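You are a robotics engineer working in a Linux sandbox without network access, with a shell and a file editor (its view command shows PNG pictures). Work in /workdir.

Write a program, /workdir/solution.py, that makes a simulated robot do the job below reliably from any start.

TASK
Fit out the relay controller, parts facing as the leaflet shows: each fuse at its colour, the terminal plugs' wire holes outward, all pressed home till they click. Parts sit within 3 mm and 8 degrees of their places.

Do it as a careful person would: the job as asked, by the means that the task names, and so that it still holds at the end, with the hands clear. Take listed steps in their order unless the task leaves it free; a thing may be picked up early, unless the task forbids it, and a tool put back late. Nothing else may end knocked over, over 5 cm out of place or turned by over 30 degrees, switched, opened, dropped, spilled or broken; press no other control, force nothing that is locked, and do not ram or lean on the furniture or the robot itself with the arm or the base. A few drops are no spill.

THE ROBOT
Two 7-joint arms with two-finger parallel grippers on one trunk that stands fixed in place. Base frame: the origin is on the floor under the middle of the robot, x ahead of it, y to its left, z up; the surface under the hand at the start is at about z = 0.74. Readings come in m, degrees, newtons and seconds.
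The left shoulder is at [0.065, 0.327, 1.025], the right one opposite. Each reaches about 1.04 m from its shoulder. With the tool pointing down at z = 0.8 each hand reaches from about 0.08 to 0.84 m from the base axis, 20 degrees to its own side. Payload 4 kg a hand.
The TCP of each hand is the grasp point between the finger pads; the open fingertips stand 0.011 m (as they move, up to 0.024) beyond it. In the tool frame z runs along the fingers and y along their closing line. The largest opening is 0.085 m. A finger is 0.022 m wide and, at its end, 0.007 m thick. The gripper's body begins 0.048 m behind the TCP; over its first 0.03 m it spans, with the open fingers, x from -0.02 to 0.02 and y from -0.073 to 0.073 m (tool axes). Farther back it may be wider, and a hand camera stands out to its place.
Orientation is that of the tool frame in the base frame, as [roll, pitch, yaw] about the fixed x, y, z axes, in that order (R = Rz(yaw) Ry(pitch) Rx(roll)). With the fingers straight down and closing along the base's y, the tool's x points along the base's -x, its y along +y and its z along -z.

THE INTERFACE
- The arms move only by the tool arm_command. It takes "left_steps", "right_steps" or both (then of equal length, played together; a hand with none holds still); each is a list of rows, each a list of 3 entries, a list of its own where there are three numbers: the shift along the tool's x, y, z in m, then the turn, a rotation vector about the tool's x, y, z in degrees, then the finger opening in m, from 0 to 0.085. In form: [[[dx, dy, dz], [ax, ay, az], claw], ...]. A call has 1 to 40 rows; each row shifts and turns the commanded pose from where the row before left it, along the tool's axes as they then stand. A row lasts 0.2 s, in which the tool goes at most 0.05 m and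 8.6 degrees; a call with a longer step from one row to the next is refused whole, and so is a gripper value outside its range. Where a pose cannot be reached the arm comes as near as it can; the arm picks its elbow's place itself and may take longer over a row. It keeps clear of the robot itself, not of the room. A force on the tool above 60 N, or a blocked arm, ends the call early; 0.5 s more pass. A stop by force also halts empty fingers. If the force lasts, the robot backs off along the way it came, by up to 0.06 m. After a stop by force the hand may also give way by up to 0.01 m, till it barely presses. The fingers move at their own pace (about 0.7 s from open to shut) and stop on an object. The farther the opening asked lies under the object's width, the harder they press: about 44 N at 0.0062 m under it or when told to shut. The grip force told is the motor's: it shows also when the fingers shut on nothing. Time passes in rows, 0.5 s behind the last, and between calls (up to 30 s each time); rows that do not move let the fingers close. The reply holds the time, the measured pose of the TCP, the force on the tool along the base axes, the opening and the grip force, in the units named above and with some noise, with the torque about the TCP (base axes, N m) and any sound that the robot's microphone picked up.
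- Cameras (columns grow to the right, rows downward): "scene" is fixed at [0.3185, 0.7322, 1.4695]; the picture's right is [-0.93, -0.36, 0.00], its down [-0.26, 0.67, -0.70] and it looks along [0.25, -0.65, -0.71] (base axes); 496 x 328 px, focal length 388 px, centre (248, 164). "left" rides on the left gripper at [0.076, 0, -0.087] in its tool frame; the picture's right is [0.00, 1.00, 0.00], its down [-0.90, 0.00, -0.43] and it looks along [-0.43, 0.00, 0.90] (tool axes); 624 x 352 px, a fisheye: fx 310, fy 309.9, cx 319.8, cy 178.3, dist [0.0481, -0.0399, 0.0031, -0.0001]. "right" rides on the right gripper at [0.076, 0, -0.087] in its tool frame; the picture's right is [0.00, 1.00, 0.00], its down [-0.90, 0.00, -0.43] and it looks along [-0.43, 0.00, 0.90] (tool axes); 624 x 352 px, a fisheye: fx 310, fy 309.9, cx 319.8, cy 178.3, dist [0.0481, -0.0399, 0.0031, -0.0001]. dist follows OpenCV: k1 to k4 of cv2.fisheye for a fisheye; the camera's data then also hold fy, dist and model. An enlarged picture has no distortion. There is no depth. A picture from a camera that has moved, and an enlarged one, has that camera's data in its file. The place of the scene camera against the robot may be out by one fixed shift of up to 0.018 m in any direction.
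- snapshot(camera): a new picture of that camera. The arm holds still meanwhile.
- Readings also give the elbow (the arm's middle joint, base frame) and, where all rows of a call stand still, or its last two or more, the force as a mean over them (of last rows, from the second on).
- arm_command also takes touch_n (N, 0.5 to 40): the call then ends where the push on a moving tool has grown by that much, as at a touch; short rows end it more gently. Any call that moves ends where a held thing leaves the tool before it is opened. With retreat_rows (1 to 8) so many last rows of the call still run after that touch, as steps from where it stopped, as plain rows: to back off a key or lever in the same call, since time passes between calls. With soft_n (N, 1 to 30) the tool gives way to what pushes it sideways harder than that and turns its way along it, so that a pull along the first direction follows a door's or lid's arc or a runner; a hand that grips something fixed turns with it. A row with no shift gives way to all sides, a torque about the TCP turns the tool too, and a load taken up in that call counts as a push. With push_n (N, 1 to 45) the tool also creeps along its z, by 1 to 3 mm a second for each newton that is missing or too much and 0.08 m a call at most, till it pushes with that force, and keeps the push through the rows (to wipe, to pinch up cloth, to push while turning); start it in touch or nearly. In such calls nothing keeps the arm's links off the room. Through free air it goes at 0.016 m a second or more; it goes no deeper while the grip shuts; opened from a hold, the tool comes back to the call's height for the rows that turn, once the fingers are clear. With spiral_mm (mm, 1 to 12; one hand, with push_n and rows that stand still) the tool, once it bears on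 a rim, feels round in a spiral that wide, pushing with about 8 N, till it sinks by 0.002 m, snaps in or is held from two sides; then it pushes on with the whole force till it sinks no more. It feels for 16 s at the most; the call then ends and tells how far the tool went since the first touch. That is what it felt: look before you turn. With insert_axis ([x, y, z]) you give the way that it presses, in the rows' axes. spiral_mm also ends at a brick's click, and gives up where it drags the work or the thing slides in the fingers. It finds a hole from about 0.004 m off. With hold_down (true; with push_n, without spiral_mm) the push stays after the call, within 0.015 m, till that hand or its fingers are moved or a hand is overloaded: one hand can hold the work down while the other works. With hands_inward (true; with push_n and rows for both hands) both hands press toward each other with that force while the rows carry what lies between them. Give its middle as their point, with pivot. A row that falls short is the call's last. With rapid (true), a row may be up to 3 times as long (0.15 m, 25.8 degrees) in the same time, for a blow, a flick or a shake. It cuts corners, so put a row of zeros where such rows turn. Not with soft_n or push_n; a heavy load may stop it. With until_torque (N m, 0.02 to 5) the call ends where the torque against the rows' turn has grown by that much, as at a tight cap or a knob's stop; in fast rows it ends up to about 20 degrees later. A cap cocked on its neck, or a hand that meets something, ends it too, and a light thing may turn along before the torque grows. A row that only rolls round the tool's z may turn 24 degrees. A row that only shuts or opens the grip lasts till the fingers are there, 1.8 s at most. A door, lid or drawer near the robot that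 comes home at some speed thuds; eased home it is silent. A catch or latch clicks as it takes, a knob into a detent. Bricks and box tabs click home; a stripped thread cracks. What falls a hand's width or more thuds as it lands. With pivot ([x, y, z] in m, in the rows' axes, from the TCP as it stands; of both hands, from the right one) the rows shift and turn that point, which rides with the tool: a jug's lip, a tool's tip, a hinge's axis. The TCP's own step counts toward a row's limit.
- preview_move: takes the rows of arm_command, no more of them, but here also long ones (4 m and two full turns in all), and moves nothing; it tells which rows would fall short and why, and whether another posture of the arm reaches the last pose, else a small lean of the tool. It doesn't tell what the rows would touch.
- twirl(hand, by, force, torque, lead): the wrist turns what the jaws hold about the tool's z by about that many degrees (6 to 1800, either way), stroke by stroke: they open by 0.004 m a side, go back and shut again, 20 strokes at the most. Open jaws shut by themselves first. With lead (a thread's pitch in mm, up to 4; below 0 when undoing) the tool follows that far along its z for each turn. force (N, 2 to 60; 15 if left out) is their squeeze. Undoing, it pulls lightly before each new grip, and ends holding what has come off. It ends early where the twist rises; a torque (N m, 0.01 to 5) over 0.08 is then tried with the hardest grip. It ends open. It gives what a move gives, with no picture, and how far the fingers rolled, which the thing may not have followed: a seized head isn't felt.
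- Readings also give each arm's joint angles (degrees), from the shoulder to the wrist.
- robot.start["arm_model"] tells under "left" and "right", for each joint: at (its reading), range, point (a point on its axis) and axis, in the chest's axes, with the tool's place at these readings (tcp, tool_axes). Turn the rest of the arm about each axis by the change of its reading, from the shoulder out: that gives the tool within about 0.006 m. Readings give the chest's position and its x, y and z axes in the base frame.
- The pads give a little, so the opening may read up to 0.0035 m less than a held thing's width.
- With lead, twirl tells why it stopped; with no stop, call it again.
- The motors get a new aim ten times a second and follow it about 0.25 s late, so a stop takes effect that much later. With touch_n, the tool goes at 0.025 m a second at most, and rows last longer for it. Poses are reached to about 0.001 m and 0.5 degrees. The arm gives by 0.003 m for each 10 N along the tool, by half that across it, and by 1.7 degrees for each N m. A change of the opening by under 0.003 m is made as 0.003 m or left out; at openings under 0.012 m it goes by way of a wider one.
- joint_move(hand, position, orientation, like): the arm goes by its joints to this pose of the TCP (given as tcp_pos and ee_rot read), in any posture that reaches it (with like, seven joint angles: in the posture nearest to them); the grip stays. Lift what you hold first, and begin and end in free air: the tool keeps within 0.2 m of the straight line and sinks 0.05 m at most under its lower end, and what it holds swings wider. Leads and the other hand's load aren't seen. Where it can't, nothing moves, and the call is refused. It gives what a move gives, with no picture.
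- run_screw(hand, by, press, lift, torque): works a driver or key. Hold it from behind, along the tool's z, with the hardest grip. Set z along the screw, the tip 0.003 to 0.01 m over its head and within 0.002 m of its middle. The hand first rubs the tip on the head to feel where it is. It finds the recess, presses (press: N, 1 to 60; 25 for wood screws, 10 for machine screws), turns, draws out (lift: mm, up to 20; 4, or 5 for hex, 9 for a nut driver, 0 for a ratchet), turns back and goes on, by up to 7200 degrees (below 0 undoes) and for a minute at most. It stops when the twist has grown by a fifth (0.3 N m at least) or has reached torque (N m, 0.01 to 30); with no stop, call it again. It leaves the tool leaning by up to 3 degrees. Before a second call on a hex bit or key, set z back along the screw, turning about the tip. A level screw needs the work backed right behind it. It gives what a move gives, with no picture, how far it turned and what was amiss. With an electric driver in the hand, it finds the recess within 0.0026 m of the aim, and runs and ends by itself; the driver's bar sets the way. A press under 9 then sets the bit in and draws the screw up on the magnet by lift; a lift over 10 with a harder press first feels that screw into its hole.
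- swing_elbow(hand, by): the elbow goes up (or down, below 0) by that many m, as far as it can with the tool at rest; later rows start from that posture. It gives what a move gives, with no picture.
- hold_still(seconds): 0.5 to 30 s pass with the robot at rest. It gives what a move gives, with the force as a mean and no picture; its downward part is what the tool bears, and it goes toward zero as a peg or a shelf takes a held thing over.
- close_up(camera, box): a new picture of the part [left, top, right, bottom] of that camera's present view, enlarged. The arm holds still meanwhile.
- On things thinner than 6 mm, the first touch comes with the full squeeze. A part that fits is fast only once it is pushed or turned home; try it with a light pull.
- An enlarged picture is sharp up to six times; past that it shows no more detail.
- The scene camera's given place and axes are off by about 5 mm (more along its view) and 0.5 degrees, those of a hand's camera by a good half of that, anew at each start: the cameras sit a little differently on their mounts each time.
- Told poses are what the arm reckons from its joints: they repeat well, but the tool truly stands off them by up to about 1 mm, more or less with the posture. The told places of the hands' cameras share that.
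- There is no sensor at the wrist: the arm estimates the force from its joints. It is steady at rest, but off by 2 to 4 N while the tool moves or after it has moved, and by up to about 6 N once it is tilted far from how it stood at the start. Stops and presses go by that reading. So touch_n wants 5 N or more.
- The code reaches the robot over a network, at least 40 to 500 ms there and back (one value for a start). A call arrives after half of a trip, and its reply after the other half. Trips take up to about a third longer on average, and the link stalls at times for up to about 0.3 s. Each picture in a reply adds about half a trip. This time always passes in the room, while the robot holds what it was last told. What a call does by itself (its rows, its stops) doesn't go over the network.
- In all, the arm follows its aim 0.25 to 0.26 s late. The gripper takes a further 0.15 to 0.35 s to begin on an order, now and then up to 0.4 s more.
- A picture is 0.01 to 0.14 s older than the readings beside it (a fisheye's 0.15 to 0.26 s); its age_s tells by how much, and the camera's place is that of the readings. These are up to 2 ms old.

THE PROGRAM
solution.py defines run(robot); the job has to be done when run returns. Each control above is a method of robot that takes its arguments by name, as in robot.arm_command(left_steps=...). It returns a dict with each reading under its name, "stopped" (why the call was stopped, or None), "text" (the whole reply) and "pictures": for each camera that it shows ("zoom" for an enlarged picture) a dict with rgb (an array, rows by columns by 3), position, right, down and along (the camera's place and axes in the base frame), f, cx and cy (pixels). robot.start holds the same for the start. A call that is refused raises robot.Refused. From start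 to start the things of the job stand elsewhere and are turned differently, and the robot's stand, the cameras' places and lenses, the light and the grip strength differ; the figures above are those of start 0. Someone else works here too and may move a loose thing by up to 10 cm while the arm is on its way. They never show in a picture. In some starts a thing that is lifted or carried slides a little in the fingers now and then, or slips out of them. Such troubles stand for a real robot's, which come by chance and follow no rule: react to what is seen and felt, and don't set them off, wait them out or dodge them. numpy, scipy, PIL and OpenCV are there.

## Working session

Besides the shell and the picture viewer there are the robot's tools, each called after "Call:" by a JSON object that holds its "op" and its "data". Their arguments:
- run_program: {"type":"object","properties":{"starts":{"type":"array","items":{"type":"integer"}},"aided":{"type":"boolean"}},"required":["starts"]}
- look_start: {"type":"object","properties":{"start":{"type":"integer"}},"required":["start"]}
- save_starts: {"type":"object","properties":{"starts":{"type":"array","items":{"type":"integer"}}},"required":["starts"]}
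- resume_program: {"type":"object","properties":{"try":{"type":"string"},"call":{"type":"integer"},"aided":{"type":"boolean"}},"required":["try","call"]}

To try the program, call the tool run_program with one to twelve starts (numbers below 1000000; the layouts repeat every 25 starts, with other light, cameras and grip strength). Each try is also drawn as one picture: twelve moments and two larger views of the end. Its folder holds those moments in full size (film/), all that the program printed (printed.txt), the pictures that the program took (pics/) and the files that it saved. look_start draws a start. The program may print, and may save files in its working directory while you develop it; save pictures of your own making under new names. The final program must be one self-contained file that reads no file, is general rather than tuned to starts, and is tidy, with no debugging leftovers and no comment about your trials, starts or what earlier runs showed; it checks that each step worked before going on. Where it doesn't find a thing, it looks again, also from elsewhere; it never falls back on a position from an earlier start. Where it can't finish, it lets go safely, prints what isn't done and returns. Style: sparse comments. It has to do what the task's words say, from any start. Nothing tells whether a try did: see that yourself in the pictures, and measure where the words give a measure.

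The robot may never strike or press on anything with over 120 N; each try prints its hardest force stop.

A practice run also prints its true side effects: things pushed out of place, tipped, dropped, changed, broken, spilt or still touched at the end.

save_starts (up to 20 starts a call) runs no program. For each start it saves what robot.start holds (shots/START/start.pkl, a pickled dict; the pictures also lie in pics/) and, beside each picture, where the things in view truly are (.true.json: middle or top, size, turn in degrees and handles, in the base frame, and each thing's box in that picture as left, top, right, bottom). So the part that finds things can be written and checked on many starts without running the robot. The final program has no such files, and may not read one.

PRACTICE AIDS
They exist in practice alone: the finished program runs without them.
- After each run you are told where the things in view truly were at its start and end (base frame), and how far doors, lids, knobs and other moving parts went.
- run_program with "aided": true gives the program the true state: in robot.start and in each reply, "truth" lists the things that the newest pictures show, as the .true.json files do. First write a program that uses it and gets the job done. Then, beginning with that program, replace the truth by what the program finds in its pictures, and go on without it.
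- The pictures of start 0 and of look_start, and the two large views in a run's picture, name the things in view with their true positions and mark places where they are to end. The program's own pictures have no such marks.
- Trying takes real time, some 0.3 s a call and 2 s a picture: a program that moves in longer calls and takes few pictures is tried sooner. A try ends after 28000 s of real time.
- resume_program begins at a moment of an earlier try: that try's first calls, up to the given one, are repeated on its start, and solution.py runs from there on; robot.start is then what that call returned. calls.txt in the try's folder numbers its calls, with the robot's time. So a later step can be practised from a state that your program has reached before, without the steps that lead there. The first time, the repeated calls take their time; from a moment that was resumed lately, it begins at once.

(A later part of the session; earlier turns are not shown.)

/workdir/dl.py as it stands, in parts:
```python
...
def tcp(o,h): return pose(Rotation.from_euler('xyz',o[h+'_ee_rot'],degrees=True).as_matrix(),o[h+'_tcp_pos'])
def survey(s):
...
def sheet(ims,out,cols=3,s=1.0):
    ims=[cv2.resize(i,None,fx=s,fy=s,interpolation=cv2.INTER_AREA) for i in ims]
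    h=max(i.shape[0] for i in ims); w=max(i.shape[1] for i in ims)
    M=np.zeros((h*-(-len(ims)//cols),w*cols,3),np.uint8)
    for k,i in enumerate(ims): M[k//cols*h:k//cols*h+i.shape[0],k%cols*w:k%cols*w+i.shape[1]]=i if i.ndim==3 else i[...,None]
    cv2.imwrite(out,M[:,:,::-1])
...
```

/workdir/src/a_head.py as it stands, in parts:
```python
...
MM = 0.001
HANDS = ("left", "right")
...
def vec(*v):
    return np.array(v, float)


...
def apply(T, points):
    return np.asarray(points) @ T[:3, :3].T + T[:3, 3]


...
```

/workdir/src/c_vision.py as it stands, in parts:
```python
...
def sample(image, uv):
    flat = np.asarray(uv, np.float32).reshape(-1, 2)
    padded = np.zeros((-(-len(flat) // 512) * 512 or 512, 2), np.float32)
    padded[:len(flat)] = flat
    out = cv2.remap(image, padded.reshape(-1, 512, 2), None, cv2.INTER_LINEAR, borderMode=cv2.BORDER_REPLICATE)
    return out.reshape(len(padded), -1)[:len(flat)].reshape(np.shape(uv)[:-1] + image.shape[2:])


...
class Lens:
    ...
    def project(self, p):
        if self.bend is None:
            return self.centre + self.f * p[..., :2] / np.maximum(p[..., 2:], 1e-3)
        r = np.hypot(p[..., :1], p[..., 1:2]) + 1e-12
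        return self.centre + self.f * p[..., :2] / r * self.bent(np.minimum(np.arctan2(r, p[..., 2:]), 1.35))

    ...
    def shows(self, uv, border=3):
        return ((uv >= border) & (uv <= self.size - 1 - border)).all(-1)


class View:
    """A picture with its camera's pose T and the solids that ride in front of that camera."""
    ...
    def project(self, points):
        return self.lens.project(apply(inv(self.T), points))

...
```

View /workdir/v/a.png

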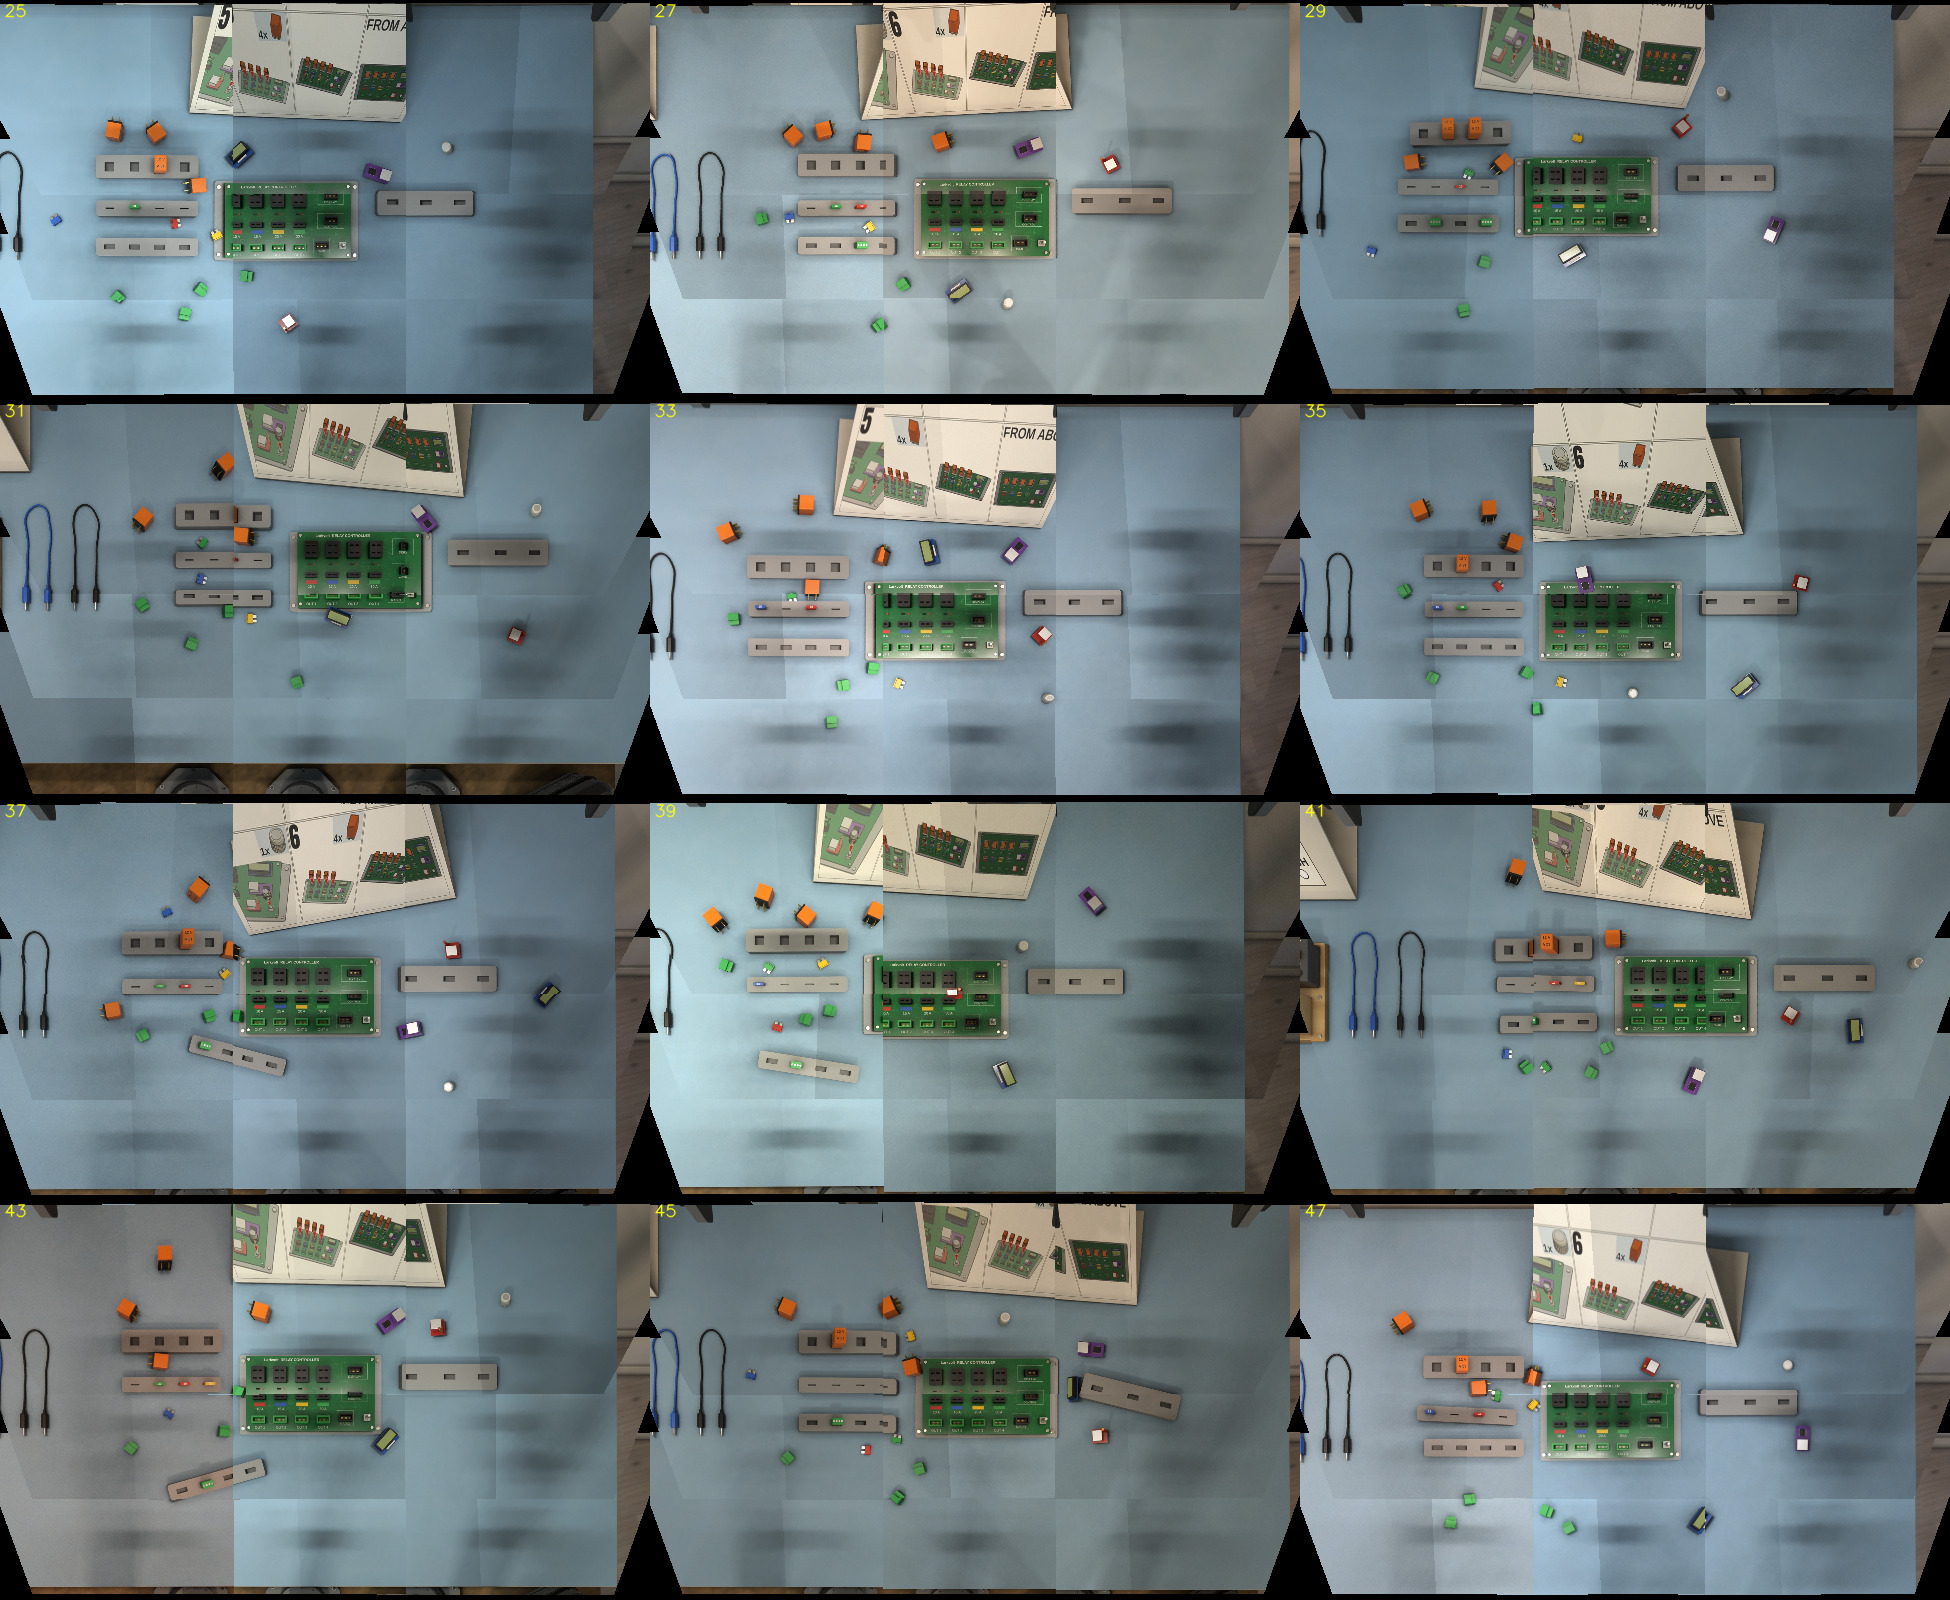

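View /workdir/v/b.png

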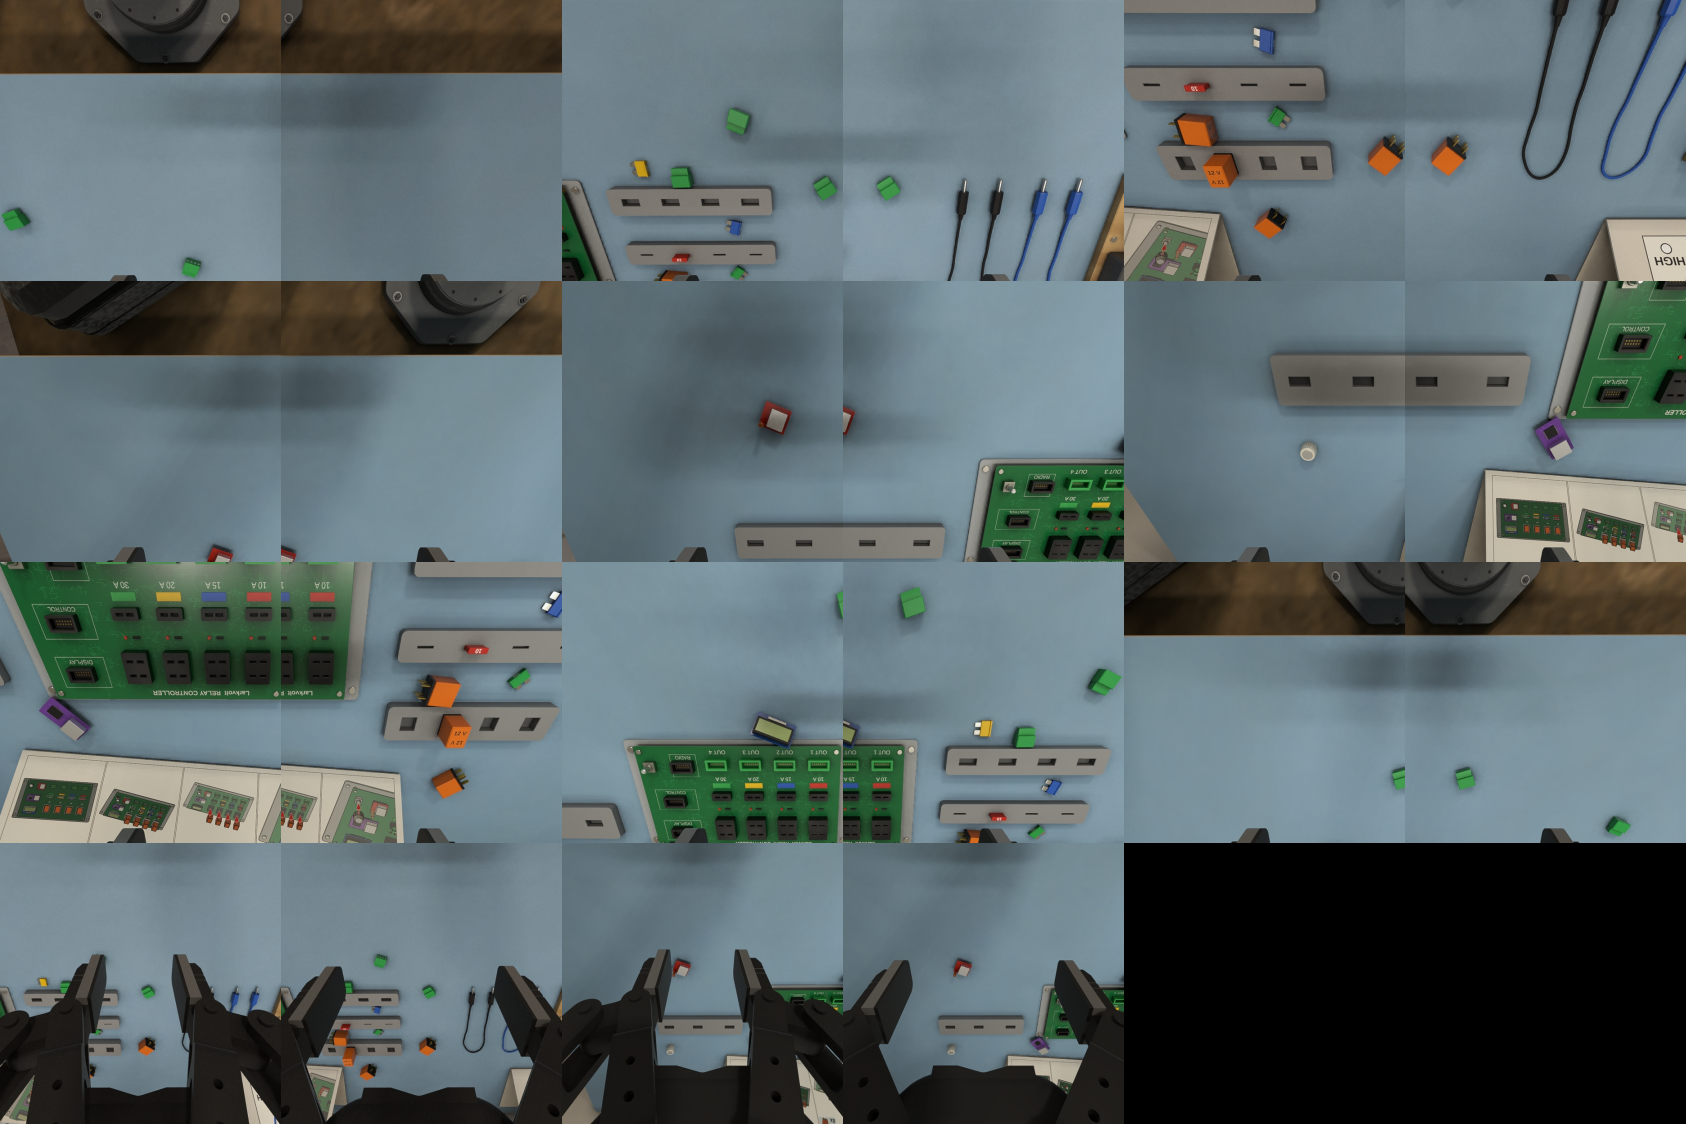

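```bash
cd /workdir && cat > t2.py <<'E'
from dl import *
_,_,corr=pickle.load(open('board_fit4.pkl','rb'))
def tip(w): return 10.5+np.sqrt(57.15**2-(w/2-4.9)**2)-43
def load(f):
    c=pickle.load(open(f[:-4]+'.pkl','rb')); c['rgb']=cv2.imread(f[:-4]+'.png')[:,:,::-1].copy(); return c
W=dict(inner=((-11,-.6,-35),(-11,-.6,-9),(0,-1,0)),outer=((11,5.4,-13),(11,5.4,-7),(0,1,0)),tip=((10.1,1,-2.8),(10.1,4,-2.8),(.85,0,.53)),rear=((-11,0,-37.5),(-11,2.5,-37.5),(0,0,-1)))
ims=[]
for f in sorted(glob.glob('runs/008_start0/z_00[0-7]*.pkl')):
    p=load(f); h=p['hand']; w=p['o'][h+'_gripper_width']*1000; T=tcp(p['o'],h); v=View(p,corr[h]); g=v.tone.mean(2); im=v.rgb.copy(); out=[]
    for k,(a,b,n) in W.items():
        for s in(1,-1):
            P=(np.linspace(a,b,20)+vec(0,w/2,tip(w)))*vec(1,s,1); N=vec(*n)*vec(1,s,1); t=np.arange(-3,3.01,.05)
            prof=sample(g,v.project(apply(T,(P[None]+t[:,None,None]*N)*MM))).mean(1); d=np.gradient(prof)
            out.append(f'{k}{s:+d} {t[d.argmax()]:5.2f}')
            for u in v.project(apply(T,P*MM)): cv2.circle(im,tuple((u*16).round().astype(int)),10,(255,0,255),-1,cv2.LINE_AA,4)
    print(h,round(w,1),' '.join(out)); ims.append(im[260:520])
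sheet(ims[::1],'v/a.png',2,1.4)
E
python3 t2.py
```

```text
left 85.1 inner+1 -0.85 inner-1 -1.55 outer+1  1.15 outer-1 -3.00 tip+1  0.95 tip-1  1.05 rear+1 -1.15 rear-1 -1.10
left 60.4 inner+1 -0.60 inner-1 -1.25 outer+1  0.95 outer-1 -3.00 tip+1  0.80 tip-1  0.80 rear+1 -0.95 rear-1  1.80
left 40.5 inner+1 -0.45 inner-1 -1.10 outer+1  0.80 outer-1  1.55 tip+1  0.70 tip-1  0.60 rear+1 -0.95 rear-1 -0.70
left 20.3 inner+1 -0.45 inner-1 -1.20 outer+1  0.80 outer-1  1.55 tip+1  0.65 tip-1  0.60 rear+1 -0.70 rear-1 -0.65
right 85.1 inner+1 -0.90 inner-1 -0.95 outer+1  1.15 outer-1  1.20 tip+1  0.70 tip-1  0.60 rear+1 -1.15 rear-1 -1.10
right 60.4 inner+1 -0.70 inner-1 -0.75 outer+1  1.00 outer-1  1.10 tip+1  0.40 tip-1  0.50 rear+1 -0.85 rear-1 -0.65
right 40.5 inner+1 -0.65 inner-1 -0.65 outer+1  0.95 outer-1  1.00 tip+1  0.35 tip-1  0.50 rear+1 -0.40 rear-1 -0.55
right 20.3 inner+1 -0.75 inner-1 -0.75 outer+1  1.10 outer-1  1.10 tip+1  0.35 tip-1  0.40 rear+1 -0.60 rear-1 -0.45
```

View /workdir/v/a.png

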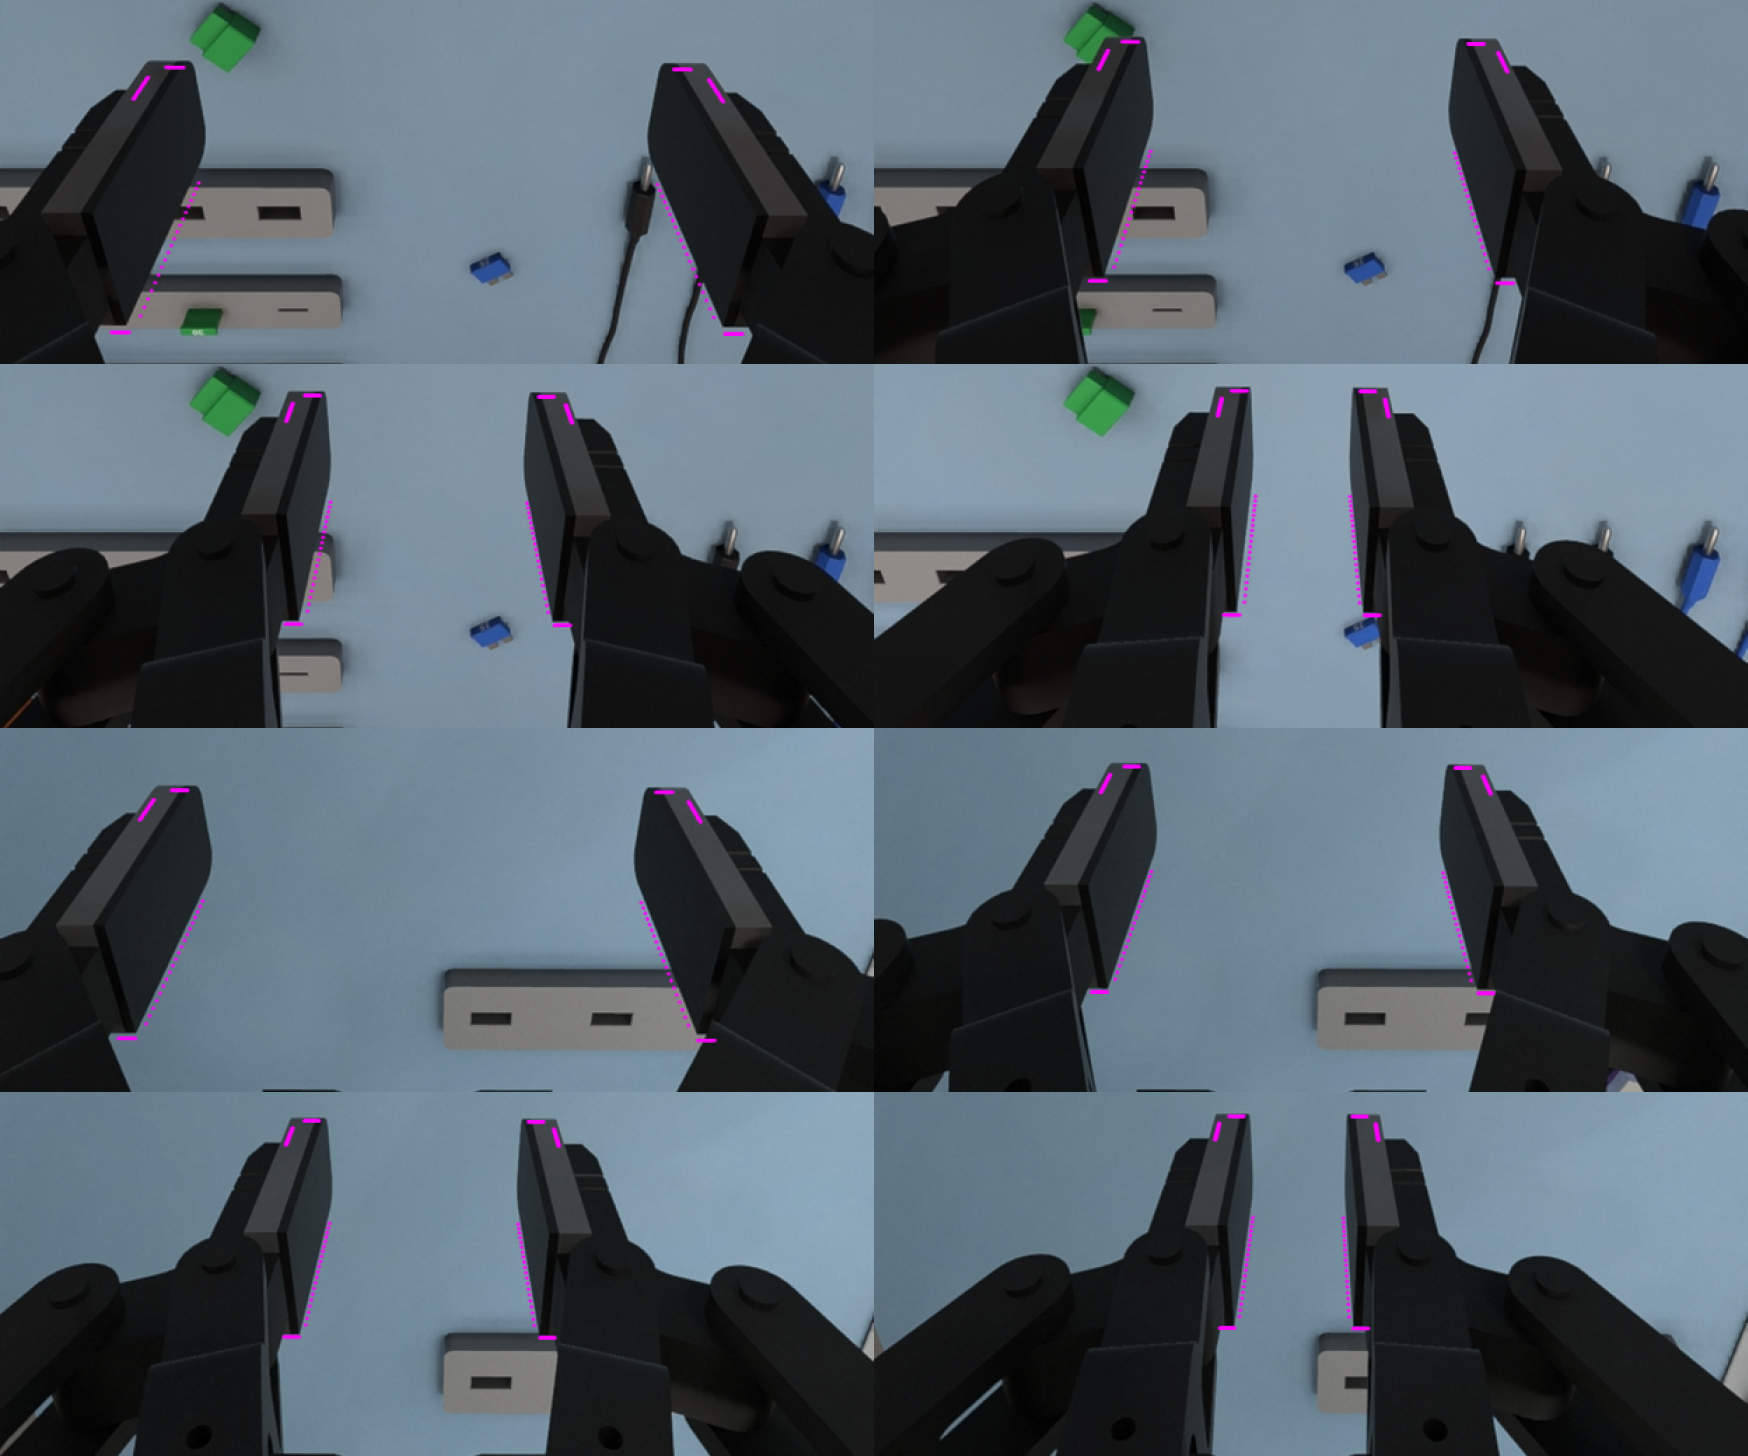

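```bash
cd /workdir && cat > t3.py <<'E'
from dl import *
import collections
S=collections.defaultdict(list)
for s in range(25,49):
    D=survey(s); G={}
    for h in HANDS:
        t=[p for p in D['tiles'] if p['hand']==h]; near=[p for p in t if p['tool'][0,3]<.4]
        G[h]=np.median(np.concatenate([p['rgb'][200::8,::8].reshape(-1,3) for p in near]),0)
    if s<33:
        a,b=D['tiles'][2:4]; va,vb=View(a),View(b); P=np.array([[x,.25,.74] for x in np.arange(.45,.7,.01)])
        print(s,G,'same pose ratio',np.median(sample(va.rgb,va.project(P))/sample(vb.rgb,vb.project(P)),0),[np.round(np.median(p['rgb'].reshape(-1,3),0)/G[p['hand']],2).tolist() for p in D['tiles'][6:12:2]])
    for p in D['tiles']:
        v=View(p)
        for t in D['truth']:
            if 'module' in t['name']: continue
            P=vec(*t['centre'][:2],t['foot_top_z'][1]-.001); uv=v.project(P)
            if v.lens.shows(uv,30):
                u=uv.astype(int); S[t['name']].append(np.median(p['rgb'][u[1]-4:u[1]+5,u[0]-4:u[0]+5].reshape(-1,3),0)/G[p['hand']]*vec(130,160,180))
ims=[]
for k,c in S.items():
    c=np.array(c); print(k,len(c),np.median(c,0)); c=c[np.argsort(c.sum(1))]
    ims.append(cv2.resize(np.clip(c,0,255).astype(np.uint8)[None],(1200,40),interpolation=0))
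sheet(ims,'v/a.png',1)
E
python3 t3.py
```

```text
25 {'left': array([160., 196., 215.]), 'right': array([102., 128., 143.])} same pose ratio [1.03 1.03 1.03] [[0.74, 0.69, 0.69], [0.75, 0.69, 0.67], [0.81, 0.75, 0.71]]
26 {'left': array([161., 181., 184.]), 'right': array([128., 148., 152.])} same pose ratio [1.03 1.04 1.03] [[0.84, 0.85, 0.84], [0.87, 0.86, 0.85], [0.82, 0.8, 0.78]]
27 {'left': array([171., 191., 198.]), 'right': array([148., 162., 163.])} same pose ratio [1.12 1.12 1.12] [[0.93, 0.93, 0.93], [0.81, 0.8, 0.8], [0.78, 0.78, 0.78]]
28 {'left': array([132., 154., 164.]), 'right': array([117., 136., 136.])} same pose ratio [0.99 0.98 0.98] [[0.77, 0.73, 0.72], [0.76, 0.7, 0.68], [0.75, 0.7, 0.66]]
29 {'left': array([115., 139., 151.]), 'right': array([114., 133., 144.])} same pose ratio [1.1 1.1 1.1] [[0.75, 0.72, 0.72], [0.72, 0.68, 0.67], [0.81, 0.76, 0.73]]
30 {'left': array([135., 155., 167.]), 'right': array([103., 125., 136.])} same pose ratio [1.02 1.01 1.01] [[0.79, 0.74, 0.74], [0.77, 0.69, 0.67], [0.79, 0.74, 0.7]]
31 {'left': array([107., 124., 133.]), 'right': array([119., 142., 152.])} same pose ratio [0.89 0.89 0.9 ] [[0.81, 0.81, 0.82], [0.74, 0.75, 0.74], [0.82, 0.8, 0.8]]
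32 {'left': array([141., 164., 177.]), 'right': array([115., 134., 144.])} same pose ratio [1.02 1.01 1.02] [[0.7, 0.71, 0.72], [0.75, 0.75, 0.75], [0.79, 0.78, 0.77]]
green terminal plug 226 [ 69.06 168.29  90.47]
red fuse 59 [170.    62.9   54.55]
yellow fuse 65 [212.33 185.84  55.06]
orange relay 178 [201.5  110.13  37.96]
blue fuse 42 [ 57.6   96.47 172.53]
green fuse 57 [ 66.49 160.    88.27]
white knob 49 [190.94 193.94 191.57]
```

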